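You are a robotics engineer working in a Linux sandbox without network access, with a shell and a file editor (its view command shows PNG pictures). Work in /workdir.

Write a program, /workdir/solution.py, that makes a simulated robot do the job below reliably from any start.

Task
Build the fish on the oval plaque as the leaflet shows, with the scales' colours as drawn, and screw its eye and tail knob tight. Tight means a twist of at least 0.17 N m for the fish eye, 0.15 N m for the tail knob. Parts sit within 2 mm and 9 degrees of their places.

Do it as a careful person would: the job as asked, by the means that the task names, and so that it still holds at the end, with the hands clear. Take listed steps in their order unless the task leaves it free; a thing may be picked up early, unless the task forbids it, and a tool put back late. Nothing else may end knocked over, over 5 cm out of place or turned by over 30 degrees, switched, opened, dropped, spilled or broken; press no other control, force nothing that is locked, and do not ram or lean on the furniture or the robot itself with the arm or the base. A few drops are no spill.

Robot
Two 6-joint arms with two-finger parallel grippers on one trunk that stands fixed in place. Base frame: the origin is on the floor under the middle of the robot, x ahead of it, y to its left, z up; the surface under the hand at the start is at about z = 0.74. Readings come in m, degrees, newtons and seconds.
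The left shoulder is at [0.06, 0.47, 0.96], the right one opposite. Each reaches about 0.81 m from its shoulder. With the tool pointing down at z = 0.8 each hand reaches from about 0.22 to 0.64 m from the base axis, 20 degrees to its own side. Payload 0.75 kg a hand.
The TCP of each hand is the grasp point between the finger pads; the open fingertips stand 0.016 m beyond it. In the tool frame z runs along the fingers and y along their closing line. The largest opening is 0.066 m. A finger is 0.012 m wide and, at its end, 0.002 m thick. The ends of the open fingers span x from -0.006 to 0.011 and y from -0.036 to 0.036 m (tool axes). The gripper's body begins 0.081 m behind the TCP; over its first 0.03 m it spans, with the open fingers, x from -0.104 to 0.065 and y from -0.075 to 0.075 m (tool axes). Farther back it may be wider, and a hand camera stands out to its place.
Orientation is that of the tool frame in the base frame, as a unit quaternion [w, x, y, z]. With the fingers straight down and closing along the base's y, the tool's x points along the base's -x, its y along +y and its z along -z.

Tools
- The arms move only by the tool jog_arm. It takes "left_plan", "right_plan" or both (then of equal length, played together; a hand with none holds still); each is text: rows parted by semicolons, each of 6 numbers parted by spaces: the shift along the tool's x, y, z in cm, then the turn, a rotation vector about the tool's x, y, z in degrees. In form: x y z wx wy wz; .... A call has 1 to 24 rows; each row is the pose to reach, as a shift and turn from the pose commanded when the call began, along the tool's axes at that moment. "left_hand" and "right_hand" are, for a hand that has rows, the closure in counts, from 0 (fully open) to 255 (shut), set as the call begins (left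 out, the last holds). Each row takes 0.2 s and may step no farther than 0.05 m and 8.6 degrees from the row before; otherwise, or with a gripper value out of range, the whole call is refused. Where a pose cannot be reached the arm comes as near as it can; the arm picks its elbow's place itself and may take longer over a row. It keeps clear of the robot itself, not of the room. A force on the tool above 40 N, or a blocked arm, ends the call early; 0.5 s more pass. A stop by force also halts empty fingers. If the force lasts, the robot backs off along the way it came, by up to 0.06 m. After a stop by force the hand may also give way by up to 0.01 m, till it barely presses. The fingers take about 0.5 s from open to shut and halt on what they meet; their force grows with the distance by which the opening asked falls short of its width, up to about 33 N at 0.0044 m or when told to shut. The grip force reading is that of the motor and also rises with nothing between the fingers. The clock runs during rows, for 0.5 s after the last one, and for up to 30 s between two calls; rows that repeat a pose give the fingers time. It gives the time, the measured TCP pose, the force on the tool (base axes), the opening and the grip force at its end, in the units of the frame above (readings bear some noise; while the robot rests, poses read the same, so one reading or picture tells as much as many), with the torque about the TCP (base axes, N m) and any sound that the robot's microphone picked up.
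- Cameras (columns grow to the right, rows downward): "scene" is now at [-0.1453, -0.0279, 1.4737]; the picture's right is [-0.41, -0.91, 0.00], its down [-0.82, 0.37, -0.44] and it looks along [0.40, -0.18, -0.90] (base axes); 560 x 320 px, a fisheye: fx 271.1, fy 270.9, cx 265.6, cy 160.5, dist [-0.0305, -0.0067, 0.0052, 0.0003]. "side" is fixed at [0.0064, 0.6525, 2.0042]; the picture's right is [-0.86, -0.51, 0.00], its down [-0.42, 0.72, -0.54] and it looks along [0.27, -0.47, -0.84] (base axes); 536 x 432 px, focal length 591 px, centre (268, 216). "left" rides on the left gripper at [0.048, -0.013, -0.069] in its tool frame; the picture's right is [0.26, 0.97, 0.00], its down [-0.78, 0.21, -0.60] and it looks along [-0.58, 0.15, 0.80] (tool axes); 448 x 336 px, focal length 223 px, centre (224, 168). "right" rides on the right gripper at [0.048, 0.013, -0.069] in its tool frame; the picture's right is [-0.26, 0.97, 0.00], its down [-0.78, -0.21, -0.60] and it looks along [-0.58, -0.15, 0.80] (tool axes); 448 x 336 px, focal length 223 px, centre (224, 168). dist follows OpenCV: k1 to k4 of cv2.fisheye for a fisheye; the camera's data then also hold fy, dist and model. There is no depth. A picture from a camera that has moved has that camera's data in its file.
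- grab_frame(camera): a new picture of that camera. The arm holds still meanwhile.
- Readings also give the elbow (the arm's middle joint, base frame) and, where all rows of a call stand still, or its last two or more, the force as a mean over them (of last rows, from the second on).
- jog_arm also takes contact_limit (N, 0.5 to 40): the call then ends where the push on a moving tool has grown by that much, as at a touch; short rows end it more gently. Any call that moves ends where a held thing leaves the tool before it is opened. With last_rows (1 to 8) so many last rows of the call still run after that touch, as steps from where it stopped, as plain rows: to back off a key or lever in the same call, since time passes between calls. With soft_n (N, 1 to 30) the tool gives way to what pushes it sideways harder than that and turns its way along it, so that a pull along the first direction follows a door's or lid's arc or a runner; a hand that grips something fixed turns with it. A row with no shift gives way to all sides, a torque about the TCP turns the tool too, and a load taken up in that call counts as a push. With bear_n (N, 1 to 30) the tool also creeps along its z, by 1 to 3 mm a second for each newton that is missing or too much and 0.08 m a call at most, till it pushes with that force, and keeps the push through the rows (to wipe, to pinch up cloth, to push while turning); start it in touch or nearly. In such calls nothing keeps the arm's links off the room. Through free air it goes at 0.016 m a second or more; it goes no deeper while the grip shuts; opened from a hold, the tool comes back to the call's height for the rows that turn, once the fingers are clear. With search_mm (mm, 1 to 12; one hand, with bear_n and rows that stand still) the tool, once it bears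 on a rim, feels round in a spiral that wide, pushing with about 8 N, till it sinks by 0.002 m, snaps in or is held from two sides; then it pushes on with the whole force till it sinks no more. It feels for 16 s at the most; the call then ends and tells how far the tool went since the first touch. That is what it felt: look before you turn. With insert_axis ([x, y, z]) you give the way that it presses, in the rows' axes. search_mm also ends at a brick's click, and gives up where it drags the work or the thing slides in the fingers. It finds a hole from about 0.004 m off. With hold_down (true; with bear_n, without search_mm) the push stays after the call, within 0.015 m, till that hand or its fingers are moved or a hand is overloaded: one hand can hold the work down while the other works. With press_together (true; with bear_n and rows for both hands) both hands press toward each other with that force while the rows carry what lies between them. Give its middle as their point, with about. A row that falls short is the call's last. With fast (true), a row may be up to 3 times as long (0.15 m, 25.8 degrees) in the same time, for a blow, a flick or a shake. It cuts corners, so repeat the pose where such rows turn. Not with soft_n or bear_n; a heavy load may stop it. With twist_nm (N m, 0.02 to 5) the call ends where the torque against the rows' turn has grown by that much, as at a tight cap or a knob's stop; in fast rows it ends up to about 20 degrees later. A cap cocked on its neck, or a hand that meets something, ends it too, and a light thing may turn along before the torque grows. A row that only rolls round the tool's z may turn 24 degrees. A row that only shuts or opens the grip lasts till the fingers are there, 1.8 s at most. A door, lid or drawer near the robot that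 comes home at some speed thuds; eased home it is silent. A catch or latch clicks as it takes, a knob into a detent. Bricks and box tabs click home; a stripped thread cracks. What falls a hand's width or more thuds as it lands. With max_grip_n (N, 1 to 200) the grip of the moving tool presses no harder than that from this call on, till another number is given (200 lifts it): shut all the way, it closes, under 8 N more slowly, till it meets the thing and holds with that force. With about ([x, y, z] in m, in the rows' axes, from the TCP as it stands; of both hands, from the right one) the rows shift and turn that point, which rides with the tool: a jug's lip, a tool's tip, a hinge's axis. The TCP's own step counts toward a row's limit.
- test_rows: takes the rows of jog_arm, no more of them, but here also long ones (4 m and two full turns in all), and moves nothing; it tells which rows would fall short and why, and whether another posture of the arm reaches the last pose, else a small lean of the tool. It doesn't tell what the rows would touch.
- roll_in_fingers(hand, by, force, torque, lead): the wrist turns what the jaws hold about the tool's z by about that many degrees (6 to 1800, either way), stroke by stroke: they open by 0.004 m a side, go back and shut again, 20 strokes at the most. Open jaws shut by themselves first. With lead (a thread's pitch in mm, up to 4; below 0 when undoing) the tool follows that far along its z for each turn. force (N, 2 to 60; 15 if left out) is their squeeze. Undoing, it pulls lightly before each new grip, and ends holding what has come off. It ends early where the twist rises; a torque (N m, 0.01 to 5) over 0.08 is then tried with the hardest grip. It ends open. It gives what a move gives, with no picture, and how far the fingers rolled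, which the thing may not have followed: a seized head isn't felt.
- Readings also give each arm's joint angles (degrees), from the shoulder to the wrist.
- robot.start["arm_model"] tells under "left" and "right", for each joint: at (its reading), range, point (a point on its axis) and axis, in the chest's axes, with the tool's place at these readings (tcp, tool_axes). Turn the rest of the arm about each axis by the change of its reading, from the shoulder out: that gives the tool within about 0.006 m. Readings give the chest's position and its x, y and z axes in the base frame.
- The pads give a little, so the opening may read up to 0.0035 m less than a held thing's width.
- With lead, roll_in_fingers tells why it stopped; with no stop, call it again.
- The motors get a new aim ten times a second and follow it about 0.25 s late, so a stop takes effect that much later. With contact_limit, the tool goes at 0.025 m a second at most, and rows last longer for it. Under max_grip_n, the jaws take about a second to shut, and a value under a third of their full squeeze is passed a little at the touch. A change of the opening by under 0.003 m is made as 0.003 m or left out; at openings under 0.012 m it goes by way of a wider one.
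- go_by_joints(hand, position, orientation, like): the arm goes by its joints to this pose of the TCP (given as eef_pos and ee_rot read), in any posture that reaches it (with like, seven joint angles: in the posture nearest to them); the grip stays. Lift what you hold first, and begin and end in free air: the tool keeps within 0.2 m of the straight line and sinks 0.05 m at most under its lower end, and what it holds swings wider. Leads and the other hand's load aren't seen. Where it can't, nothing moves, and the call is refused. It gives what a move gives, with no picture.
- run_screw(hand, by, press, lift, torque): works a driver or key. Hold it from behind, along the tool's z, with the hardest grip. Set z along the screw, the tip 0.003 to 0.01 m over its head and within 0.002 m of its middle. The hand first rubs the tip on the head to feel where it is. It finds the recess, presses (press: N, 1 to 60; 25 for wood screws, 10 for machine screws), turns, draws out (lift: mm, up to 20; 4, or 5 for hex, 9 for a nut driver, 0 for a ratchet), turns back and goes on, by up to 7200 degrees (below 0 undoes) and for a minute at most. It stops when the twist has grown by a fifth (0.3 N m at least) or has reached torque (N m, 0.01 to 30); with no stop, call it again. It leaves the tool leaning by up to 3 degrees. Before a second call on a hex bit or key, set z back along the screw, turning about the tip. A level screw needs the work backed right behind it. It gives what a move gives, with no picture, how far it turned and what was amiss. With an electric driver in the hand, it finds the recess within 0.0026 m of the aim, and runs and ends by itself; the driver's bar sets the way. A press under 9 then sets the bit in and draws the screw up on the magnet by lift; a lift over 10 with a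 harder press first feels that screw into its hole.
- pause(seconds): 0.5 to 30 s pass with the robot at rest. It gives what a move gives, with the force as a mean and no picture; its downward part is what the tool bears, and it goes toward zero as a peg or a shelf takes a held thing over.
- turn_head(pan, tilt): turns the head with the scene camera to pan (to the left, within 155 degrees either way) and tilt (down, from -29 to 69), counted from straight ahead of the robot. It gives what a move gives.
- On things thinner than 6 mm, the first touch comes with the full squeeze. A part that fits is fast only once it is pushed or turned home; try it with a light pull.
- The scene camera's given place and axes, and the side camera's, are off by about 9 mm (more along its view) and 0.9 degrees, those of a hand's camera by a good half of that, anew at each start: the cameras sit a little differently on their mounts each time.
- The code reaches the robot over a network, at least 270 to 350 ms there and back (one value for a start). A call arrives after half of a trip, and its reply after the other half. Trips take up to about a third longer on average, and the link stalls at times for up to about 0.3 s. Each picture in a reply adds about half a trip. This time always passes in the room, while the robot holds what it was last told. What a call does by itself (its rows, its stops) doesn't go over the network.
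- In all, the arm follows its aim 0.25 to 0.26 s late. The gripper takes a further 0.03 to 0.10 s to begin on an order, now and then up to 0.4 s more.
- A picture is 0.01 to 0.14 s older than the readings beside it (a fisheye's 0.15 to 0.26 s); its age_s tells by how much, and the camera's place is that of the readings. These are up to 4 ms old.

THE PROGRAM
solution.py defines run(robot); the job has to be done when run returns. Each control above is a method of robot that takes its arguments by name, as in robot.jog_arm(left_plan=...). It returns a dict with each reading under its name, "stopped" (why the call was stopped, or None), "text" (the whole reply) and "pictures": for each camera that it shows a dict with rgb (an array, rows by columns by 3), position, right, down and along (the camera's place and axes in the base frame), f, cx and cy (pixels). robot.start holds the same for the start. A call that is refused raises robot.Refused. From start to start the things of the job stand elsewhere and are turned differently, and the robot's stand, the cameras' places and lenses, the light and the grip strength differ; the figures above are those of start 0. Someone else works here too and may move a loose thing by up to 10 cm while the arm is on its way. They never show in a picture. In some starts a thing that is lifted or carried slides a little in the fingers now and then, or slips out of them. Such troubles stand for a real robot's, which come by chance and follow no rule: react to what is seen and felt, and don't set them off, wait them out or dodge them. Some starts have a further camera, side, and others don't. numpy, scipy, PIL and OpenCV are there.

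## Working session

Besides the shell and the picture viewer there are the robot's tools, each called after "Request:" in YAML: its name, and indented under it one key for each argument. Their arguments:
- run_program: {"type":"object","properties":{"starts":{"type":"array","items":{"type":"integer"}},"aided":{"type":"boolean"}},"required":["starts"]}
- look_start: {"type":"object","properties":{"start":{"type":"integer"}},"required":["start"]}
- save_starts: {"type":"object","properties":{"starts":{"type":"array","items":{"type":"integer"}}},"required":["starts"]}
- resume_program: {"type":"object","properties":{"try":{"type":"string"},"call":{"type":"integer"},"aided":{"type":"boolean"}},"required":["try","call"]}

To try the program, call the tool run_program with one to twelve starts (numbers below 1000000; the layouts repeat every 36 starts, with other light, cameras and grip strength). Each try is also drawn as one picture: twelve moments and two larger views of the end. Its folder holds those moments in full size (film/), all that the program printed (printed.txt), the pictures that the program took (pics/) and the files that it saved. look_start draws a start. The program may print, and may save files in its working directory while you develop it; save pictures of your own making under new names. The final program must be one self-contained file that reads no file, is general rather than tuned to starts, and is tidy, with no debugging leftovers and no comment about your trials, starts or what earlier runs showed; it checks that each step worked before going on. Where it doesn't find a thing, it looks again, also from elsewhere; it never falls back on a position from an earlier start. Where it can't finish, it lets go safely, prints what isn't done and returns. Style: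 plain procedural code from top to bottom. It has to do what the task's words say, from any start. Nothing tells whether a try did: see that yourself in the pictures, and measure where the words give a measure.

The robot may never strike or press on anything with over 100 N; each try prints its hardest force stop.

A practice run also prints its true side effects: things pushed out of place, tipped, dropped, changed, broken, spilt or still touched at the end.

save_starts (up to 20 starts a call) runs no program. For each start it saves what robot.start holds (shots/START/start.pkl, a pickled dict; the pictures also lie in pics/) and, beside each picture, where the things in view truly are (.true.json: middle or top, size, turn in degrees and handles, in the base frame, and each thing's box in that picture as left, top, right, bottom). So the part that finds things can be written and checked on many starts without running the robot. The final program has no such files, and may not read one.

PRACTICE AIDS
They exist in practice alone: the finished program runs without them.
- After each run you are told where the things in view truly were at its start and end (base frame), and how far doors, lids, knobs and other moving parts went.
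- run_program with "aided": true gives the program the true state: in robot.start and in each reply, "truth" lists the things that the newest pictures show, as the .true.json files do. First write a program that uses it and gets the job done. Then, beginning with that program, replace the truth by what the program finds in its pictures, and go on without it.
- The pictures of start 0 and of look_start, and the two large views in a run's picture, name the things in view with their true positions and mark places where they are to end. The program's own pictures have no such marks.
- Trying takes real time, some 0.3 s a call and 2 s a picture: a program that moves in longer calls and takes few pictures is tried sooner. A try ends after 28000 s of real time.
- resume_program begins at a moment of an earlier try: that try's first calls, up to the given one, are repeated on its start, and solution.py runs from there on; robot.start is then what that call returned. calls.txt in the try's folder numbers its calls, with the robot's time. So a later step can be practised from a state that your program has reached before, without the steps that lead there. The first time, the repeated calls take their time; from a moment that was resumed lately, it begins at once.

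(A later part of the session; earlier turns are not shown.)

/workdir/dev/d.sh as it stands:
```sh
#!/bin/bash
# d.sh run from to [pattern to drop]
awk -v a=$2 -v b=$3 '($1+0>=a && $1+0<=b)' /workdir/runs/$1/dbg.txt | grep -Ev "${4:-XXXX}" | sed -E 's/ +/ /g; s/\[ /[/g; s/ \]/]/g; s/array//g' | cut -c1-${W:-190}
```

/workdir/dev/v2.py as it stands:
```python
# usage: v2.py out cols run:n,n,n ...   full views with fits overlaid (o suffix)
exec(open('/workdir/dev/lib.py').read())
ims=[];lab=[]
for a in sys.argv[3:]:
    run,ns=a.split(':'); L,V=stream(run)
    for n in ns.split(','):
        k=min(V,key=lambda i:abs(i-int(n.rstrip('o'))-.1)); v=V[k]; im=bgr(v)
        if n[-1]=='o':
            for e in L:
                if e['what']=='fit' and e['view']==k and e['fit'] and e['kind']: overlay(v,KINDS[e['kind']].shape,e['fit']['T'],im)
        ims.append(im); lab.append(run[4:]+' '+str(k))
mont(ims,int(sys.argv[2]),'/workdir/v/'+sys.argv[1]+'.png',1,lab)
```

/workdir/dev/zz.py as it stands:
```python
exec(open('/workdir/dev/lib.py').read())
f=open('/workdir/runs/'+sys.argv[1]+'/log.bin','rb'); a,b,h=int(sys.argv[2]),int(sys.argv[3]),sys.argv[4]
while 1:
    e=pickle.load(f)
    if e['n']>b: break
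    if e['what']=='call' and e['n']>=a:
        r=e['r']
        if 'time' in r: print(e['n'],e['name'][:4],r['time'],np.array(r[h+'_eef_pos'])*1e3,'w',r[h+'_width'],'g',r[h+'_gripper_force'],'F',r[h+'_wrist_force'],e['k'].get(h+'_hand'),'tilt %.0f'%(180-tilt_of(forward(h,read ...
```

Request:
run_program:
  starts: [56,57,58,59,60,61,62,63,64,65,66,67]
  aided: false

```text
start 56: the program ran to its end; ended at 1746 s after 881 calls; force stops 0; side effects: none; picture: runs/028_start56/film.png
truly, at the start (base frame, m): oval plaque middle [0.421, -0.119, 0.764], turned -88.0 degrees; fish tail middle [0.549, -0.488, 0.748], turned 2.0 degrees; fish fin middle [0.391, -0.479, 0.749], turned 128.0 degrees; fish fin middle [0.413, -0.612, 0.749], turned 46.0 degrees; teal fish scale middle [0.579, 0.413, 0.75], turned 35.0 degrees; red fish scale middle [0.297, 0.379, 0.75], turned -34.0 degrees; red fish scale middle [0.279, 0.225, 0.751], turned -141.0 degrees; white fish scale middle [0.501, 0.309, 0.75], turned 178.0 degrees; teal fish scale middle [0.493, 0.387, 0.75], turned -61.0 degrees; white fish scale middle [0.648, 0.166, 0.75], turned -152.0 degrees; teal fish scale middle [0.592, 0.012, 0.75], turned -176.0 degrees; red fish scale middle [0.442, 0.12, 0.75], turned 29.0 degrees; red fish scale middle [0.55, 0.213, 0.75], turned -111.0 degrees; teal fish scale middle [0.535, 0.136, 0.751], turned -139.0 degrees; red fish scale middle [0.407, 0.327, 0.75], turned -167.0 degrees; white fish scale middle [0.376, 0.191, 0.75], turned -58.0 degrees
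truly, at the end (base frame, m): oval plaque middle [0.412, -0.126, 0.764], turned -87.0 degrees; fish tail middle [0.407, -0.031, 0.764], turned -86.0 degrees; fish fin middle [0.336, -0.1, 0.765], turned 143.0 degrees; fish fin middle [0.485, -0.091, 0.765], turned 44.0 degrees; teal fish scale middle [0.413, -0.141, 0.766], turned -87.0 degrees; red fish scale middle [0.395, -0.165, 0.766], turned -87.0 degrees; red fish scale middle [0.434, -0.162, 0.766], turned -87.0 degrees; white fish scale middle [0.374, -0.143, 0.766], turned -86.0 degrees; teal fish scale middle [0.41, -0.095, 0.766], turned -87.0 degrees; white fish scale middle [0.416, -0.187, 0.766], turned -87.0 degrees; teal fish scale middle [0.355, -0.167, 0.766], turned -87.0 degrees; red fish scale middle [0.392, -0.119, 0.766], turned -87.0 degrees; red fish scale middle [0.376, -0.189, 0.766], turned -86.0 degrees; teal fish scale middle [0.474, -0.16, 0.766], turned -86.0 degrees; red fish scale middle [0.456, -0.184, 0.766], turned -87.0 degrees; white fish scale middle [0.453, -0.138, 0.766], turned -87.0 degrees
real 2324 s, cpu 245 s

start 57: the program ran to its end; ended at 1366 s after 726 calls; force stops 0; side effects: none; picture: runs/028_start57/film.png
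truly, at the start (base frame, m): oval plaque middle [0.375, -0.298, 0.764], turned -90.0 degrees; fish tail middle [0.618, -0.621, 0.748], turned -91.0 degrees; fish fin middle [0.557, -0.826, 0.749], turned -71.0 degrees; fish fin middle [0.306, -0.735, 0.749], turned -17.0 degrees; teal fish scale middle [0.266, 0.034, 0.751], turned -50.0 degrees; red fish scale middle [0.536, -0.052, 0.75], turned 117.0 degrees; red fish scale middle [0.264, 0.153, 0.75], turned -4.0 degrees; white fish scale middle [0.389, -0.065, 0.75], turned 89.0 degrees; teal fish scale middle [0.556, 0.083, 0.75], turned 14.0 degrees; white fish scale middle [0.603, -0.022, 0.75], turned 1.0 degrees; teal fish scale middle [0.5, 0.18, 0.75], turned 81.0 degrees; red fish scale middle [0.233, -0.041, 0.75], turned -35.0 degrees; red fish scale middle [0.395, 0.061, 0.75], turned -48.0 degrees; teal fish scale middle [0.46, -0.018, 0.75], turned 156.0 degrees; red fish scale middle [0.209, -0.152, 0.751], turned -107.0 degrees; white fish scale middle [0.349, 0.128, 0.75], turned -4.0 degrees
truly, at the end (base frame, m): oval plaque middle [0.371, -0.301, 0.764], turned -90.0 degrees; fish tail middle [0.371, -0.204, 0.764], turned -90.0 degrees; fish fin middle [0.296, -0.27, 0.765], turned 140.0 degrees; fish fin middle [0.445, -0.27, 0.765], turned 40.0 degrees; teal fish scale middle [0.371, -0.269, 0.766], turned -90.0 degrees; red fish scale middle [0.35, -0.338, 0.766], turned -89.0 degrees; red fish scale middle [0.331, -0.361, 0.766], turned -90.0 degrees; white fish scale middle [0.411, -0.315, 0.766], turned -90.0 degrees; teal fish scale middle [0.311, -0.338, 0.766], turned -90.0 degrees; white fish scale middle [0.371, -0.361, 0.766], turned -90.0 degrees; teal fish scale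 middle [0.431, -0.338, 0.766], turned -90.0 degrees; red fish scale middle [0.391, -0.292, 0.766], turned -90.0 degrees; red fish scale middle [0.391, -0.338, 0.766], turned -90.0 degrees; teal fish scale middle [0.371, -0.315, 0.766], turned -90.0 degrees; red fish scale middle [0.35, -0.292, 0.766], turned -88.0 degrees; white fish scale middle [0.331, -0.315, 0.766], turned -90.0 degrees
real 2033 s, cpu 220 s

start 58: the program ran to its end; ended at 1837 s after 893 calls; force stops 0; side effects: none; picture: runs/028_start58/film.png
truly, at the start (base frame, m): oval plaque middle [0.375, -0.098, 0.764], turned -90.0 degrees; fish tail middle [0.473, -0.345, 0.748], turned -94.0 degrees; fish fin middle [0.576, -0.597, 0.749], turned 142.0 degrees; fish fin middle [0.411, -0.539, 0.749], turned 145.0 degrees; teal fish scale middle [0.436, 0.443, 0.75], turned 86.0 degrees; red fish scale middle [0.545, -0.013, 0.75], turned 50.0 degrees; red fish scale middle [0.552, 0.257, 0.75], turned -64.0 degrees; white fish scale middle [0.549, 0.098, 0.75], turned 110.0 degrees; teal fish scale middle [0.403, 0.221, 0.75], turned -68.0 degrees; white fish scale middle [0.402, 0.316, 0.75], turned 164.0 degrees; teal fish scale middle [0.596, 0.341, 0.75], turned 123.0 degrees; red fish scale middle [0.276, 0.269, 0.75], turned 157.0 degrees; red fish scale middle [0.353, 0.398, 0.75], turned -2.0 degrees; teal fish scale middle [0.478, 0.136, 0.751], turned -101.0 degrees; red fish scale middle [0.389, 0.132, 0.75], turned 125.0 degrees; white fish scale middle [0.256, 0.186, 0.75], turned 76.0 degrees
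truly, at the end (base frame, m): oval plaque middle [0.366, -0.104, 0.764], turned -87.0 degrees; fish tail middle [0.362, -0.009, 0.764], turned -88.0 degrees; fish fin middle [0.439, -0.07, 0.765], turned 42.0 degrees; fish fin middle [0.29, -0.077, 0.765], turned 142.0 degrees; teal fish scale middle [0.428, -0.139, 0.766], turned -87.0 degrees; red fish scale middle [0.346, -0.097, 0.766], turned -87.0 degrees; red fish scale middle [0.329, -0.166, 0.766], turned -88.0 degrees; white fish scale middle [0.369, -0.165, 0.766], turned -88.0 degrees; teal fish scale middle [0.365, -0.073, 0.766], turned -88.0 degrees; white fish scale middle [0.327, -0.12, 0.766], turned -87.0 degrees; teal fish scale middle [0.308, -0.144, 0.766], turned -87.0 degrees; red fish scale middle [0.348, -0.142, 0.766], turned -88.0 degrees; red fish scale middle [0.409, -0.163, 0.766], turned -88.0 degrees; teal fish scale middle [0.367, -0.119, 0.766], turned -88.0 degrees; red fish scale middle [0.388, -0.141, 0.766], turned -87.0 degrees; white fish scale middle [0.407, -0.117, 0.766], turned -88.0 degrees
real 2504 s, cpu 231 s

start 59: the program ran to its end; ended at 1514 s after 771 calls; force stops 0; side effects: none; picture: runs/028_start59/film.png
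truly, at the start (base frame, m): oval plaque middle [0.395, -0.254, 0.764], turned -82.0 degrees; fish tail middle [0.511, -0.57, 0.748], turned 131.0 degrees; fish fin middle [0.728, -0.528, 0.749], turned 120.0 degrees; fish fin middle [0.379, -0.736, 0.749], turned -144.0 degrees; teal fish scale middle [0.326, -0.01, 0.75], turned -31.0 degrees; red fish scale middle [0.389, 0.186, 0.751], turned -80.0 degrees; red fish scale middle [0.342, 0.259, 0.75], turned -157.0 degrees; white fish scale middle [0.281, 0.14, 0.75], turned -114.0 degrees; teal fish scale middle [0.527, 0.071, 0.75], turned 172.0 degrees; white fish scale middle [0.403, 0.036, 0.75], turned -93.0 degrees; teal fish scale middle [0.605, 0.194, 0.75], turned 63.0 degrees; red fish scale middle [0.609, 0.118, 0.75], turned -171.0 degrees; red fish scale middle [0.496, 0.287, 0.75], turned -69.0 degrees; teal fish scale middle [0.592, 0.006, 0.75], turned 168.0 degrees; red fish scale middle [0.602, -0.078, 0.75], turned 69.0 degrees; white fish scale middle [0.536, 0.135, 0.75], turned -96.0 degrees
truly, at the end (base frame, m): oval plaque middle [0.387, -0.26, 0.764], turned -82.0 degrees; fish tail middle [0.373, -0.165, 0.764], turned -82.0 degrees; fish fin middle [0.308, -0.24, 0.765], turned 148.0 degrees; fish fin middle [0.456, -0.219, 0.765], turned 48.0 degrees; teal fish scale middle [0.382, -0.229, 0.766], turned -82.0 degrees; red fish scale middle [0.366, -0.254, 0.766], turned -82.0 degrees; red fish scale middle [0.412, -0.294, 0.766], turned -82.0 degrees; white fish scale middle [0.349, -0.28, 0.766], turned -82.0 degrees; teal fish scale middle [0.388, -0.275, 0.766], turned -82.0 degrees; white fish scale middle [0.428, -0.268, 0.766], turned -82.0 degrees; teal fish scale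 middle [0.452, -0.289, 0.766], turned -82.0 degrees; red fish scale middle [0.356, -0.326, 0.766], turned -83.0 degrees; red fish scale middle [0.372, -0.3, 0.766], turned -82.0 degrees; teal fish scale middle [0.332, -0.306, 0.766], turned -82.0 degrees; red fish scale middle [0.435, -0.314, 0.766], turned -81.0 degrees; white fish scale middle [0.395, -0.32, 0.766], turned -83.0 degrees
real 2169 s, cpu 237 s

start 60: the program ran to its end; ended at 1437 s after 715 calls; force stops 0; side effects: none; picture: runs/028_start60/film.png
truly, at the start (base frame, m): oval plaque middle [0.341, -0.362, 0.764], turned -92.0 degrees; fish tail middle [0.446, -0.647, 0.748], turned -79.0 degrees; fish fin middle [0.624, -0.784, 0.749], turned -70.0 degrees; fish fin middle [0.533, -0.879, 0.749], turned 72.0 degrees; teal fish scale middle [0.344, 0.168, 0.75], turned 78.0 degrees; red fish scale middle [0.266, 0.05, 0.75], turned 103.0 degrees; red fish scale middle [0.29, -0.052, 0.75], turned 142.0 degrees; white fish scale middle [0.429, -0.13, 0.75], turned -120.0 degrees; teal fish scale middle [0.602, -0.143, 0.75], turned -70.0 degrees; white fish scale middle [0.543, 0.03, 0.75], turned 87.0 degrees; teal fish scale middle [0.377, -0.041, 0.75], turned 47.0 degrees; red fish scale middle [0.46, 0.09, 0.75], turned 35.0 degrees; red fish scale middle [0.365, 0.029, 0.75], turned -171.0 degrees; teal fish scale middle [0.548, -0.398, 0.75], turned 112.0 degrees; red fish scale middle [0.358, 0.099, 0.75], turned 21.0 degrees; white fish scale middle [0.528, -0.162, 0.75], turned -105.0 degrees
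truly, at the end (base frame, m): oval plaque middle [0.336, -0.363, 0.764], turned -91.0 degrees; fish tail middle [0.337, -0.267, 0.764], turned -91.0 degrees; fish fin middle [0.411, -0.333, 0.765], turned 40.0 degrees; fish fin middle [0.262, -0.331, 0.765], turned 139.0 degrees; teal fish scale middle [0.275, -0.4, 0.766], turned -90.0 degrees; red fish scale middle [0.355, -0.401, 0.766], turned -90.0 degrees; red fish scale middle [0.316, -0.354, 0.766], turned -91.0 degrees; white fish scale middle [0.376, -0.378, 0.766], turned -92.0 degrees; teal fish scale middle [0.396, -0.401, 0.766], turned -90.0 degrees; white fish scale middle [0.335, -0.423, 0.766], turned -91.0 degrees; teal fish scale middle [0.336, -0.332, 0.766], turned -91.0 degrees; red fish scale middle [0.295, -0.423, 0.766], turned -91.0 degrees; red fish scale middle [0.316, -0.4, 0.766], turned -90.0 degrees; teal fish scale middle [0.336, -0.378, 0.766], turned -91.0 degrees; red fish scale middle [0.375, -0.424, 0.766], turned -91.0 degrees; white fish scale middle [0.296, -0.377, 0.766], turned -91.0 degrees
real 2176 s, cpu 226 s

start 61: the program ran to its end; ended at 1768 s after 865 calls; force stops 0; side effects: none; picture: runs/028_start61/film.png
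truly, at the start (base frame, m): oval plaque middle [0.375, -0.148, 0.764], turned -90.0 degrees; fish tail middle [0.521, -0.399, 0.748], turned 89.0 degrees; fish fin middle [0.58, -0.627, 0.749], turned 107.0 degrees; fish fin middle [0.225, -0.613, 0.749], turned -124.0 degrees; teal fish scale middle [0.288, 0.203, 0.75], turned 166.0 degrees; red fish scale middle [0.414, 0.285, 0.75], turned 10.0 degrees; red fish scale middle [0.392, 0.175, 0.75], turned 176.0 degrees; white fish scale middle [0.489, 0.111, 0.75], turned 126.0 degrees; teal fish scale middle [0.468, 0.187, 0.75], turned -127.0 degrees; white fish scale middle [0.392, 0.429, 0.75], turned 3.0 degrees; red fish scale middle [0.238, 0.137, 0.75], turned -71.0 degrees; red fish scale middle [0.296, 0.301, 0.751], turned -92.0 degrees; teal fish scale middle [0.394, 0.11, 0.75], turned 94.0 degrees; red fish scale middle [0.333, 0.085, 0.751], turned -100.0 degrees; white fish scale middle [0.516, 0.294, 0.75], turned -102.0 degrees; red fish scale middle [0.243, 0.068, 0.751], turned -100.0 degrees
truly, at the end (base frame, m): oval plaque middle [0.368, -0.155, 0.764], turned -89.0 degrees; fish tail middle [0.366, -0.06, 0.764], turned -89.0 degrees; fish fin middle [0.442, -0.123, 0.765], turned 41.0 degrees; fish fin middle [0.293, -0.125, 0.765], turned 141.0 degrees; teal fish scale middle [0.368, -0.17, 0.766], turned -89.0 degrees; red fish scale middle [0.409, -0.215, 0.766], turned -89.0 degrees; red fish scale middle [0.388, -0.192, 0.766], turned -89.0 degrees; white fish scale middle [0.408, -0.169, 0.766], turned -89.0 degrees; teal fish scale middle [0.428, -0.192, 0.766], turned -89.0 degrees; white fish scale middle [0.369, -0.216, 0.766], turned -89.0 degrees; teal fish scale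 middle [0.309, -0.194, 0.766], turned -88.0 degrees; red fish scale middle [0.329, -0.216, 0.766], turned -89.0 degrees; red fish scale middle [0.349, -0.193, 0.766], turned -89.0 degrees; teal fish scale middle [0.367, -0.124, 0.766], turned -89.0 degrees; red fish scale middle [0.348, -0.147, 0.766], turned -89.0 degrees; white fish scale middle [0.328, -0.17, 0.766], turned -89.0 degrees
real 2387 s, cpu 247 s

start 62: the program ran to its end; ended at 2502 s after 1331 calls; force stops 0; side effects: none; picture: runs/028_start62/film.png
truly, at the start (base frame, m): oval plaque middle [0.375, -0.298, 0.764], turned -90.0 degrees; fish tail middle [0.333, -0.784, 0.748], turned 10.0 degrees; fish fin middle [0.448, -0.534, 0.749], turned 86.0 degrees; fish fin middle [0.536, -0.607, 0.749], turned 95.0 degrees; teal fish scale middle [0.336, 0.095, 0.75], turned -3.0 degrees; red fish scale middle [0.592, -0.061, 0.75], turned -113.0 degrees; red fish scale middle [0.213, 0.095, 0.751], turned -113.0 degrees; white fish scale middle [0.409, 0.063, 0.75], turned 65.0 degrees; teal fish scale middle [0.546, 0.031, 0.75], turned 80.0 degrees; white fish scale middle [0.407, 0.189, 0.75], turned 90.0 degrees; teal fish scale middle [0.433, -0.009, 0.75], turned -180.0 degrees; red fish scale middle [0.284, 0.25, 0.75], turned 135.0 degrees; red fish scale middle [0.489, 0.137, 0.75], turned -68.0 degrees; teal fish scale middle [0.446, -0.072, 0.751], turned -115.0 degrees; red fish scale middle [0.366, -0.084, 0.75], turned -7.0 degrees; white fish scale middle [0.3, -0.064, 0.75], turned 97.0 degrees
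truly, at the end (base frame, m): oval plaque middle [0.375, -0.298, 0.764], turned -90.0 degrees; fish tail middle [0.375, -0.202, 0.764], turned -90.0 degrees; fish fin middle [0.45, -0.267, 0.765], turned 40.0 degrees; fish fin middle [0.301, -0.267, 0.765], turned 139.0 degrees; teal fish scale middle [0.435, -0.335, 0.766], turned -87.0 degrees; red fish scale middle [0.592, -0.061, 0.75], turned -113.0 degrees; red fish scale middle [0.415, -0.358, 0.766], turned -88.0 degrees; white fish scale middle [0.335, -0.313, 0.766], turned -90.0 degrees; teal fish scale middle [0.315, -0.335, 0.766], turned -92.0 degrees; white fish scale middle [0.375, -0.358, 0.766], turned -89.0 degrees; teal fish scale middle [0.375, -0.313, 0.766], turned -90.0 degrees; red fish scale middle [0.355, -0.336, 0.766], turned -90.0 degrees; red fish scale middle [0.395, -0.336, 0.766], turned -90.0 degrees; teal fish scale middle [0.375, -0.267, 0.766], turned -90.0 degrees; red fish scale middle [0.395, -0.29, 0.766], turned -90.0 degrees; white fish scale middle [0.415, -0.312, 0.766], turned -90.0 degrees
Not done: fit the red scale, fit the head, fit the tail knob, fit the eye
real 3068 s, cpu 407 s

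start 63: the program ran to its end; ended at 1868 s after 935 calls; force stops 0; side effects: none; picture: runs/028_start63/film.png
truly, at the start (base frame, m): oval plaque middle [0.375, -0.198, 0.764], turned -90.0 degrees; fish tail middle [0.492, -0.482, 0.748], turned 157.0 degrees; fish fin middle [0.263, -0.679, 0.749], turned 132.0 degrees; fish fin middle [0.637, -0.544, 0.749], turned 176.0 degrees; teal fish scale middle [0.54, 0.245, 0.75], turned -1.0 degrees; red fish scale middle [0.417, 0.322, 0.75], turned -107.0 degrees; red fish scale middle [0.28, 0.189, 0.75], turned 151.0 degrees; white fish scale middle [0.382, 0.182, 0.75], turned 11.0 degrees; teal fish scale middle [0.517, 0.046, 0.75], turned -80.0 degrees; white fish scale middle [0.318, 0.067, 0.751], turned -109.0 degrees; teal fish scale middle [0.337, 0.37, 0.75], turned 91.0 degrees; red fish scale middle [0.25, 0.101, 0.751], turned -64.0 degrees; red fish scale middle [0.397, 0.023, 0.75], turned 143.0 degrees; teal fish scale middle [0.47, 0.171, 0.75], turned 18.0 degrees; red fish scale middle [0.345, 0.267, 0.75], turned -158.0 degrees; white fish scale middle [0.271, 0.28, 0.75], turned 155.0 degrees
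truly, at the end (base frame, m): oval plaque middle [0.369, -0.203, 0.764], turned -90.0 degrees; fish tail middle [0.369, -0.107, 0.764], turned -90.0 degrees; fish fin middle [0.443, -0.172, 0.765], turned 40.0 degrees; fish fin middle [0.294, -0.171, 0.765], turned 140.0 degrees; teal fish scale middle [0.368, -0.217, 0.766], turned -90.0 degrees; red fish scale middle [0.328, -0.263, 0.766], turned -90.0 degrees; red fish scale middle [0.408, -0.263, 0.766], turned -90.0 degrees; white fish scale middle [0.329, -0.217, 0.766], turned -90.0 degrees; teal fish scale middle [0.308, -0.24, 0.766], turned -90.0 degrees; white fish scale middle [0.409, -0.217, 0.766], turned -90.0 degrees; teal fish scale middle [0.428, -0.24, 0.766], turned -90.0 degrees; red fish scale middle [0.388, -0.24, 0.766], turned -90.0 degrees; red fish scale middle [0.348, -0.194, 0.766], turned -91.0 degrees; teal fish scale middle [0.368, -0.171, 0.766], turned -90.0 degrees; red fish scale middle [0.348, -0.24, 0.766], turned -90.0 degrees; white fish scale middle [0.368, -0.263, 0.766], turned -90.0 degrees
real 2770 s, cpu 296 s

start 64: the program ran to its end; ended at 2013 s after 1027 calls; force stops 0; side effects: none; picture: runs/028_start64/film.png
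truly, at the start (base frame, m): oval plaque middle [0.331, -0.251, 0.764], turned -90.0 degrees; fish tail middle [0.499, -0.513, 0.748], turned -179.0 degrees; fish fin middle [0.533, -0.662, 0.749], turned 67.0 degrees; fish fin middle [0.251, -0.748, 0.749], turned -90.0 degrees; teal fish scale middle [0.459, 0.301, 0.75], turned 158.0 degrees; red fish scale middle [0.432, 0.16, 0.751], turned -93.0 degrees; red fish scale middle [0.218, 0.228, 0.75], turned 150.0 degrees; white fish scale middle [0.295, 0.043, 0.75], turned 71.0 degrees; teal fish scale middle [0.39, 0.032, 0.75], turned -125.0 degrees; white fish scale middle [0.306, -0.033, 0.75], turned 0.0 degrees; teal fish scale middle [0.308, 0.264, 0.75], turned 95.0 degrees; red fish scale middle [0.226, 0.063, 0.75], turned -8.0 degrees; red fish scale middle [0.377, 0.227, 0.751], turned -73.0 degrees; teal fish scale middle [0.513, 0.224, 0.75], turned 68.0 degrees; red fish scale middle [0.602, 0.096, 0.75], turned 42.0 degrees; white fish scale middle [0.515, -0.035, 0.75], turned -119.0 degrees
truly, at the end (base frame, m): oval plaque middle [0.323, -0.255, 0.764], turned -89.0 degrees; fish tail middle [0.321, -0.159, 0.764], turned -89.0 degrees; fish fin middle [0.397, -0.222, 0.765], turned 41.0 degrees; fish fin middle [0.248, -0.226, 0.765], turned 142.0 degrees; teal fish scale middle [0.264, -0.294, 0.766], turned -89.0 degrees; red fish scale middle [0.344, -0.292, 0.766], turned -89.0 degrees; red fish scale middle [0.365, -0.315, 0.766], turned -89.0 degrees; white fish scale middle [0.364, -0.268, 0.766], turned -89.0 degrees; teal fish scale middle [0.323, -0.223, 0.766], turned -87.0 degrees; white fish scale middle [0.325, -0.316, 0.766], turned -89.0 degrees; teal fish scale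 middle [0.324, -0.27, 0.766], turned -89.0 degrees; red fish scale middle [0.343, -0.246, 0.766], turned -88.0 degrees; red fish scale middle [0.304, -0.293, 0.766], turned -89.0 degrees; teal fish scale middle [0.384, -0.291, 0.766], turned -89.0 degrees; red fish scale middle [0.285, -0.317, 0.766], turned -88.0 degrees; white fish scale middle [0.284, -0.27, 0.766], turned -89.0 degrees
real 2870 s, cpu 283 s

start 65: the program ran to its end; ended at 3069 s after 1077 calls; force stops 0; side effects: none; picture: runs/028_start65/film.png
truly, at the start (base frame, m): oval plaque middle [0.375, -0.198, 0.764], turned -90.0 degrees; fish tail middle [0.457, -0.475, 0.748], turned -1.0 degrees; fish fin middle [0.597, -0.658, 0.749], turned 43.0 degrees; fish fin middle [0.401, -0.58, 0.749], turned 179.0 degrees; teal fish scale middle [0.249, 0.1, 0.75], turned -125.0 degrees; red fish scale middle [0.428, 0.199, 0.75], turned 116.0 degrees; red fish scale middle [0.215, 0.228, 0.75], turned -59.0 degrees; white fish scale middle [0.415, 0.063, 0.751], turned -41.0 degrees; teal fish scale middle [0.342, 0.248, 0.75], turned -156.0 degrees; white fish scale middle [0.545, -0.074, 0.75], turned -131.0 degrees; teal fish scale middle [0.613, 0.16, 0.75], turned 106.0 degrees; red fish scale middle [0.62, 0.071, 0.75], turned -67.0 degrees; red fish scale middle [0.444, 0.313, 0.75], turned 3.0 degrees; teal fish scale middle [0.488, 0.088, 0.75], turned -132.0 degrees; red fish scale middle [0.312, 0.021, 0.751], turned -89.0 degrees; white fish scale middle [0.327, 0.162, 0.75], turned 91.0 degrees
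truly, at the end (base frame, m): oval plaque middle [0.375, -0.198, 0.764], turned -90.0 degrees; fish tail middle [0.375, -0.102, 0.764], turned -90.0 degrees; fish fin middle [0.3, -0.167, 0.765], turned 140.0 degrees; fish fin middle [0.45, -0.167, 0.765], turned 40.0 degrees; teal fish scale middle [0.375, -0.166, 0.766], turned -89.0 degrees; red fish scale middle [0.395, -0.235, 0.766], turned -90.0 degrees; red fish scale middle [0.215, 0.228, 0.75], turned -59.0 degrees; white fish scale middle [0.335, -0.213, 0.766], turned -91.0 degrees; teal fish scale middle [0.435, -0.236, 0.766], turned -90.0 degrees; white fish scale middle [0.415, -0.212, 0.766], turned -90.0 degrees; teal fish scale middle [0.315, -0.235, 0.766], turned -90.0 degrees; red fish scale middle [0.415, -0.258, 0.766], turned -90.0 degrees; red fish scale middle [0.355, -0.235, 0.766], turned -90.0 degrees; teal fish scale middle [0.375, -0.213, 0.766], turned -90.0 degrees; red fish scale middle [0.355, -0.19, 0.766], turned -92.0 degrees; white fish scale middle [0.375, -0.258, 0.766], turned -91.0 degrees
Not done: fit the red scale, fit the head, fit the tail knob, fit the eye
real 4124 s, cpu 1122 s

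start 66: the program ran to its end; ended at 1594 s after 787 calls; force stops 0; side effects: none; picture: runs/028_start66/film.png
truly, at the start (base frame, m): oval plaque middle [0.375, -0.198, 0.764], turned -90.0 degrees; fish tail middle [0.484, -0.503, 0.748], turned -177.0 degrees; fish fin middle [0.443, -0.635, 0.749], turned -8.0 degrees; fish fin middle [0.338, -0.694, 0.749], turned 27.0 degrees; teal fish scale middle [0.369, 0.276, 0.75], turned -70.0 degrees; red fish scale middle [0.448, 0.033, 0.75], turned -140.0 degrees; red fish scale middle [0.257, 0.178, 0.751], turned -140.0 degrees; white fish scale middle [0.559, 0.16, 0.75], turned -104.0 degrees; teal fish scale middle [0.52, 0.027, 0.75], turned 61.0 degrees; white fish scale middle [0.465, 0.142, 0.75], turned -110.0 degrees; teal fish scale middle [0.396, 0.126, 0.75], turned 110.0 degrees; red fish scale middle [0.218, 0.086, 0.751], turned -85.0 degrees; red fish scale middle [0.302, 0.096, 0.75], turned 161.0 degrees; teal fish scale middle [0.575, 0.232, 0.75], turned -42.0 degrees; red fish scale middle [0.327, 0.026, 0.751], turned -87.0 degrees; white fish scale middle [0.272, 0.295, 0.75], turned 49.0 degrees
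truly, at the end (base frame, m): oval plaque middle [0.365, -0.204, 0.764], turned -88.0 degrees; fish tail middle [0.361, -0.109, 0.764], turned -87.0 degrees; fish fin middle [0.438, -0.17, 0.765], turned 42.0 degrees; fish fin middle [0.289, -0.176, 0.765], turned 142.0 degrees; teal fish scale middle [0.426, -0.239, 0.766], turned -87.0 degrees; red fish scale middle [0.346, -0.242, 0.766], turned -88.0 degrees; red fish scale middle [0.407, -0.263, 0.766], turned -87.0 degrees; white fish scale middle [0.367, -0.264, 0.766], turned -87.0 degrees; teal fish scale middle [0.363, -0.172, 0.766], turned -88.0 degrees; white fish scale middle [0.405, -0.217, 0.766], turned -87.0 degrees; teal fish scale middle [0.365, -0.219, 0.766], turned -88.0 degrees; red fish scale middle [0.327, -0.266, 0.766], turned -88.0 degrees; red fish scale middle [0.386, -0.241, 0.766], turned -85.0 degrees; teal fish scale middle [0.306, -0.244, 0.766], turned -88.0 degrees; red fish scale middle [0.384, -0.195, 0.766], turned -88.0 degrees; white fish scale middle [0.325, -0.22, 0.766], turned -87.0 degrees
real 2196 s, cpu 221 s

start 67: the program ran to its end; ended at 1876 s after 934 calls; force stops 0; side effects: none; picture: runs/028_start67/film.png
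truly, at the start (base frame, m): oval plaque middle [0.338, -0.121, 0.764], turned -90.0 degrees; fish tail middle [0.482, -0.379, 0.748], turned -92.0 degrees; fish fin middle [0.404, -0.584, 0.749], turned -27.0 degrees; fish fin middle [0.61, -0.476, 0.749], turned 164.0 degrees; teal fish scale middle [0.232, 0.309, 0.75], turned 88.0 degrees; red fish scale middle [0.467, 0.284, 0.75], turned 102.0 degrees; red fish scale middle [0.388, 0.403, 0.75], turned 164.0 degrees; white fish scale middle [0.459, 0.13, 0.751], turned -105.0 degrees; teal fish scale middle [0.533, -0.066, 0.75], turned 97.0 degrees; white fish scale middle [0.531, 0.183, 0.75], turned 1.0 degrees; teal fish scale middle [0.389, 0.158, 0.75], turned -20.0 degrees; red fish scale middle [0.307, 0.229, 0.751], turned -56.0 degrees; red fish scale middle [0.464, 0.214, 0.75], turned 155.0 degrees; teal fish scale middle [0.554, 0.108, 0.75], turned 76.0 degrees; red fish scale middle [0.536, 0.348, 0.75], turned 166.0 degrees; white fish scale middle [0.344, 0.328, 0.75], turned 132.0 degrees
truly, at the end (base frame, m): oval plaque middle [0.331, -0.125, 0.764], turned -90.0 degrees; fish tail middle [0.331, -0.03, 0.764], turned -90.0 degrees; fish fin middle [0.406, -0.094, 0.765], turned 41.0 degrees; fish fin middle [0.256, -0.095, 0.765], turned 140.0 degrees; teal fish scale middle [0.391, -0.162, 0.766], turned -88.0 degrees; red fish scale middle [0.351, -0.163, 0.766], turned -90.0 degrees; red fish scale middle [0.311, -0.163, 0.766], turned -90.0 degrees; white fish scale middle [0.371, -0.139, 0.766], turned -90.0 degrees; teal fish scale middle [0.331, -0.094, 0.766], turned -90.0 degrees; white fish scale middle [0.331, -0.186, 0.766], turned -90.0 degrees; teal fish scale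 middle [0.331, -0.14, 0.766], turned -90.0 degrees; red fish scale middle [0.351, -0.117, 0.766], turned -90.0 degrees; red fish scale middle [0.311, -0.117, 0.766], turned -89.0 degrees; teal fish scale middle [0.271, -0.163, 0.766], turned -90.0 degrees; red fish scale middle [0.371, -0.186, 0.766], turned -90.0 degrees; white fish scale middle [0.291, -0.14, 0.766], turned -90.0 degrees
real 2623 s, cpu 253 s
```

```bash
cd /workdir; for r in 028_start62 028_start65; do echo == $r; grep -a -E 'FOUND|!|=====|SEARCH|DROPPED|BAD|NOT |MOVED|STOPPED|REFUSED' runs/$r/dbg.txt | sed 's/array//; s/  */ /g' | cut -c1-115 | awk '/FOUND|SEARCH|NOT|MOVED|!/{f=3} f>0{print; f--}' | head -36; done
```

```text
== 028_start62
44 FOUND 19 []
44 ===== fin [ 0.44 -0.54] right 0.2 pitch 0 False t 56.7
65 ===== fin [ 0.53 -0.62] right 1.3 pitch 0 False t 119.2
450 INSPECT! [ 0.36 -0.27] 0.57 ('scale', 8, ([ 0.36, -0.27, 0.77]))
450 ===== white scale [ 0.36 -0.27] right 0.1 pitch 8 False t 833.6
460 REST! [ 0.43 -0.08] tilt 0 fall 0
475 INSPECT! [ 0.43 -0.07] 0.87 ('scale', 1, ([ 0.43, -0.08, 0.74]))
475 ===== red scale [ 0.43 -0.08] right -0.5 pitch 0 False t 898.8
498 ===== white scale [0.4 0.19] left 5.1 pitch 0 [0.35 0. ] t 946.7
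570 INSPECT! [ 0.58 -0.06] 0.84 ('scale', 0, ([ 0.59, -0.05, 0.74]))
570 ===== red scale [ 0.59 -0.05] left 10.2 pitch 48 [ 0.45 -0.08] t 1074.1
603 INSPECT! [ 0.58 -0.06] 0.84 ('scale', 0, ([ 0.59, -0.05, 0.74]))
603 ===== red scale [ 0.59 -0.05] left 12.2 pitch 48 [ 0.45 -0.08] t 1136.8
636 INSPECT! [ 0.58 -0.06] 0.84 ('scale', 0, ([ 0.59, -0.05, 0.74]))
636 ===== red scale [ 0.59 -0.05] left 9.6 pitch 48 [ 0.45 -0.08] t 1198.7
669 INSPECT! [ 0.58 -0.06] 0.85 ('scale', 0, ([ 0.59, -0.05, 0.74]))
669 ===== red scale [ 0.59 -0.05] left 10.3 pitch 48 [ 0.45 -0.08] t 1260.0
702 INSPECT! [ 0.58 -0.06] 0.85 ('scale', 1, ([ 0.59, -0.05, 0.74]))
702 ===== red scale [ 0.59 -0.05] left 12.5 pitch 48 [ 0.45 -0.08] t 1323.2
735 INSPECT! [ 0.58 -0.06] 0.84 ('scale', 1, ([ 0.59, -0.05, 0.74]))
735 ===== red scale [ 0.59 -0.05] left 8.7 pitch 48 [ 0.45 -0.08] t 1385.1
768 INSPECT! [ 0.58 -0.06] 0.85 ('scale', 0, ([ 0.59, -0.05, 0.74]))
768 ===== red scale [ 0.59 -0.05] left 12.0 pitch 48 [ 0.45 -0.08] t 1446.4
801 INSPECT! [ 0.58 -0.06] 0.84 ('scale', 1, ([ 0.59, -0.05, 0.74]))
801 ===== red scale [ 0.59 -0.05] left 10.8 pitch 48 [ 0.45 -0.08] t 1507.7
834 INSPECT! [ 0.58 -0.06] 0.84 ('scale', 1, ([ 0.59, -0.05, 0.74]))
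834 ===== red scale [ 0.59 -0.05] left 9.2 pitch 48 [ 0.45 -0.08] t 1569.2
867 INSPECT! [ 0.58 -0.06] 0.84 ('scale', 0, ([ 0.59, -0.05, 0.74]))
867 ===== red scale [ 0.59 -0.05] left 12.9 pitch 48 [ 0.45 -0.08] t 1631.3
900 INSPECT! [ 0.58 -0.06] 0.83 ('scale', 1, ([ 0.59, -0.05, 0.74]))
900 ===== red scale [ 0.59 -0.05] left 9.2 pitch 48 [ 0.45 -0.08] t 1691.5
933 INSPECT! [ 0.58 -0.06] 0.85 ('scale', 0, ([ 0.59, -0.05, 0.74]))
933 ===== red scale [ 0.59 -0.05] left 10.7 pitch 48 [ 0.45 -0.08] t 1752.8
966 INSPECT! [ 0.58 -0.06] 0.83 ('scale', 0, ([ 0.59, -0.05, 0.74]))
966 ===== red scale [ 0.59 -0.05] left 12.1 pitch 48 [ 0.45 -0.08] t 1813.5
999 INSPECT! [ 0.58 -0.06] 0.84 ('scale', 0, ([ 0.59, -0.05, 0.74]))
== 028_start65
44 FOUND 19 ['red scale', 'red scale', 'red scale', 'red scale', 'red scale', 'red scale', 'head']
44 ===== fin [ 0.42 -0.58] right 0.2 pitch 0 False t 52.0
67 ===== fin [ 0.6 -0.66] right 0.5 pitch 0 False t 125.2
138 NOT SEEN
148 INSPECT! [0.31 0.11] 0.83 ('scale', 0, ([0.29, 0.12, 0.74]))
148 ===== red scale [0.22 0.02] right 3.7 pitch 12 False t 276.4
171 ===== red scale [0.29 0.12] right 3.4 pitch 16 False t 329.9
540 SEARCH red scale
564 INSPECT! [ 0.32 -0.23] 0.19 ('scale', 45, ([ 0.31, -0.22, 0.77]))
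579 INSPECT! [ 0.28 -0.89] 0.44 ('scale', 133, ([ 0.27, -0.88, 0.76]))
585 INSPECT! [ 0.25 -0.87] 0.29 ('scale', 3, ([ 0.24, -0.89, 0.74]))
593 INSPECT! [ 0.41 -0.93] 0.21 ('scale', 40, ([ 0.41, -0.94, 0.75]))
599 INSPECT! [ 0.7 -0.94] 0.10 ('scale', 39, ([ 0.7 , -0.94, 0.75]))
599 SEARCH red scale
606 INSPECT! [ 0.29 -0.04] 0.26 ('scale', 144, ([ 0.3 , -0.05, 0.76]))
614 INSPECT! [ 0.37 -0.12] 0.15 ('scale', 169, ([ 0.36, -0.09, 0.79]))
618 INSPECT! [ 0.44 -0.16] 0.28 ('scale', 131, ([ 0.46, -0.15, 0.83]))
626 INSPECT! [ 0.28 -0.27] 0.67 ('scale', 48, ([ 0.28, -0.27, 0.77]))
626 ===== white scale [ 0.28 -0.27] right 0.6 pitch 40 False t 1288.8
636 BAD GRIP
645 INSPECT! [ 0.33 -0.23] 0.26 ('scale', 5, ([ 0.32, -0.23, 0.75]))
649 INSPECT! [ 0.33 -0.22] 0.13 ('scale', 28, ([ 0.32, -0.19, 0.78]))
656 INSPECT! [ 0.39 -0.12] 0.20 ('scale', 133, ([ 0.4 , -0.11, 0.83]))
662 INSPECT! [ 0.43 -0.21] 0.36 ('scale', 55, ([ 0.45, -0.22, 0.82]))
662 SEARCH red scale
669 INSPECT! [ 0.29 -0.27] 0.67 ('scale', 45, ([ 0.29, -0.28, 0.76]))
669 ===== white scale [ 0.28 -0.27] right 1.3 pitch 40 False t 1452.0
679 BAD GRIP
688 INSPECT! [ 0.32 -0.23] 0.35 ('scale', 1, ([ 0.32, -0.23, 0.75]))
692 INSPECT! [ 0.33 -0.21] 0.16 ('scale', 2, ([ 0.32, -0.22, 0.75]))
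698 INSPECT! [ 0.39 -0.12] 0.17 ('scale', 175, ([ 0.39, -0.13, 0.8 ]))
704 INSPECT! [ 0.41 -0.24] 0.00 0
708 INSPECT! [ 0.43 -0.21] 0.35 ('scale', 54, ([ 0.45, -0.22, 0.82]))
708 SEARCH red scale
715 INSPECT! [ 0.29 -0.27] 0.66 ('scale', 24, ([ 0.29, -0.27, 0.76]))
715 ===== white scale [ 0.29 -0.27] right 0.5 pitch 24 False t 1628.0
```

```bash
cd /workdir && W=150 dev/d.sh 028_start62 420 450 'fit ' | head -14; W=150 dev/d.sh 028_start62 570 596 'fit ' | head -12; python3 dev/zz.py 028_start62 571 594 left | cut -c1-110; grep -a -m1 -o "[^\"]\{0,150\}out of reach.\{0,200\}" runs/028_start62/log.bin | strings | cut -c1-400 | head -3; W=150 dev/d.sh 028_start65 517 541 'fit ' | head -14;  python3 dev/v2.py a 3 028_start65:540,543,624
```

```text
420 grip 0.0117 0.0116
424 set down [1.53 0.93 1.87 -0.07 -0.51 0.14] [-1.9, 4.8, 7.7]
428 ===== red scale [0.29 -0.06] right 0.0 pitch 0 False t 785.2
432 sighted [-5.02 -5.69 -2.21 -0.01 0.08 -0.38] tool off [6.45 -6.1 -43.99 0.05 0.33 -0.81]
434 sighted [-5.32 -4.9 -1.27 -0.25 -0.12 -0.47] tool off [0.86 0.06 -15.13 0.17 -0.13 -0.2]
436 sighted [-5.19 -4.77 -0.67 -0.16 0.08 -0.68] tool off [-0.22 -0.23 -0.16 -0.02 0.25 -0.27]
437 grip 0.0114 0.0116
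439 STOPPED jog_arm stopped in row 10 (right hand): the held thing left the tool; the commanded pose is now the measured one
441 LINE UP FAILED
441 DROPPED red scale
450 INSPECT! [0.36 -0.27] 0.57 ('scale', 8, ([0.36, -0.27, 0.77]))
450 ===== white scale [0.36 -0.27] right 0.1 pitch 8 False t 833.6
570 INSPECT! [0.58 -0.06] 0.84 ('scale', 0, ([0.59, -0.05, 0.74]))
570 ===== red scale [0.59 -0.05] left 10.2 pitch 48 [0.45 -0.08] t 1074.1
574 sighted [-5.01 6.94 0.32 0.01 -0.05 0.89] tool off [1.99 -8.16 -43.58 0.86 -0.35 0.77]
576 sighted [-4.86 7.67 0.37 0.01 -0.07 -0.4] tool off [0.47 -2.19 -18.15 -1.06 0.09 -0.66]
579 sighted [-4.7 7.8 0.1 0.04 -0.01 0.52] tool off [0.24 -0.25 -10.9 -0.1 0.07 0.26]
582 sighted [-4.99 8.04 0.3 0.02 -0.05 0.36] tool off [-2. -0.86 -12.2 -0.13 -0.04 0.02]
585 sighted [-4.62 8.52 0.04 0.05 0.02 -0.13] tool off [-7.65 -0.97 -14.3 -0.49 -0.32 -0.36]
588 sighted [-4.58 8.56 0.02 0.08 0.03 0.32] tool off [-8.02 -1.19 -14.53 0.01 -0.3 -0.27]
591 sighted [-4.52 8.11 0.06 0.13 -0.04 -0.58] tool off [-11.03 -0.68 -15.33 -0.9 -0.38 -0.69]
571 jog_ 1084.7 [365.2 469.2 900.9] w 0.0361 g 0.1 F [2.2, -0.9, -0.7] None tilt 1
572 jog_ 1089.3 [365.1 469.3 901.1] w 0.0361 g 0.0 F [1.8, -0.3, -1.6] None tilt 1
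573 jog_ 1094.6 [552.  -41.4 798.1] w 0.066 g 0.0 F [-4.0, 3.7, 3.5] 0 tilt 48
575 jog_ 1097.5 [572.1 -48.6 782.2] w 0.0361 g 0.0 F [-9.6, 14.0, 3.4] 117 tilt 48
577 jog_ 1099.8 [577.5 -50.8 777.3] w 0.0361 g 0.0 F [-13.0, 13.7, 5.1] 117 tilt 48
578 go_b 1100.9 [577.7 -50.8 777.5] w 0.0361 g 0.1 F [9.9, -12.0, -3.3] None tilt 48
580 jog_ 1102.9 [577.8 -51.2 778.2] w 0.0361 g 0.1 F [-9.8, 11.2, 3.0] 117 tilt 48
581 go_b 1104.0 [578.1 -51.4 780. ] w 0.0361 g 0.1 F [4.7, -6.4, -1.2] None tilt 48
583 jog_ 1106.3 [579.6 -53.2 783.5] w 0.0361 g 0.0 F [-1.0, 2.0, 3.1] 117 tilt 49
584 go_b 1107.5 [580.2 -53.2 785.4] w 0.0361 g 0.1 F [6.2, -8.0, -1.5] None tilt 49
586 jog_ 1109.5 [579.9 -53.6 785.5] w 0.0361 g 0.0 F [-11.4, 13.7, 2.8] 117 tilt 49
587 go_b 1110.6 [580.1 -53.5 785.8] w 0.0361 g 0.0 F [9.8, -10.7, -3.3] None tilt 49
589 jog_ 1112.6 [580.9 -53.6 787.8] w 0.0361 g 0.1 F [-3.8, 5.0, 3.5] 117 tilt 49
590 go_b 1113.8 [581.3 -53.7 788.5] w 0.0361 g 0.0 F [10.0, -11.6, -2.8] None tilt 49
592 jog_ 1116.1 [581.4 -54.2 787.9] w 0.0361 g 0.0 F [-5.1, 5.8, 2.9] 117 tilt 49
593 go_b 1117.2 [581.1 -54.1 787.5] w 0.0361 g 0.0 F [-6.1, 7.3, -0.6] None tilt 49
594 jog_ 1118.9 [569.6 -45.  802.7] w 0.0361 g 0.1 F [12.7, -14.9, -6.7] None tilt 49
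518 sighted [-1.18 -1.36 1.28 0.14 -0.22 -0.9] tool off [1.11 -0.19 0.26 -0. 0.22 -0.45]
519 grip 0.0113 0.0116
525 aim [-0.89 0.1 18.94 0.21 1.03 0.14] held [2.43 -0.12 29.18]
527 aim [0.02 -0.79 8.94 -0.56 -1.12 1.07] held [2.6 0.18 29.42]
528 dab [0. 0.] 0 [-4.35 0.71 4.46 0.33 0.51 0.09] [-0.1, 0.9, 10.8]
529 wiggled [-4.59 0.12 3.56 0.35 0.58 0.27] [-5.6, -0.6, 11.7]
529 stuck
531 SLID [4.05 -0.31 1.04 -0.51 -17.59 -0.49]
531 aim [3.58 0.24 17.86 -0.4 -16.32 -0.35] held [6.23 0.34 29.32]
533 aim [-0.95 0.8 10.06 0.63 -0.3 -0.08] held [6.34 0.16 29.19]
534 dab [0. 0.] 0 [1.18 -0.53 0.4 -0.07 -0.08 0.11] [-3.6, -3.0, 6.3]
536 ON white scale [0.35 0.12 0.03 -0.45 -0.49 0.35] [-6.6, -3.5, 8.6]
540 RESULT white scale [0.32 0.04 0.07] tilt 1.1 yaw -0.5 None
540 SEARCH red scalebash: strings: command not found
```

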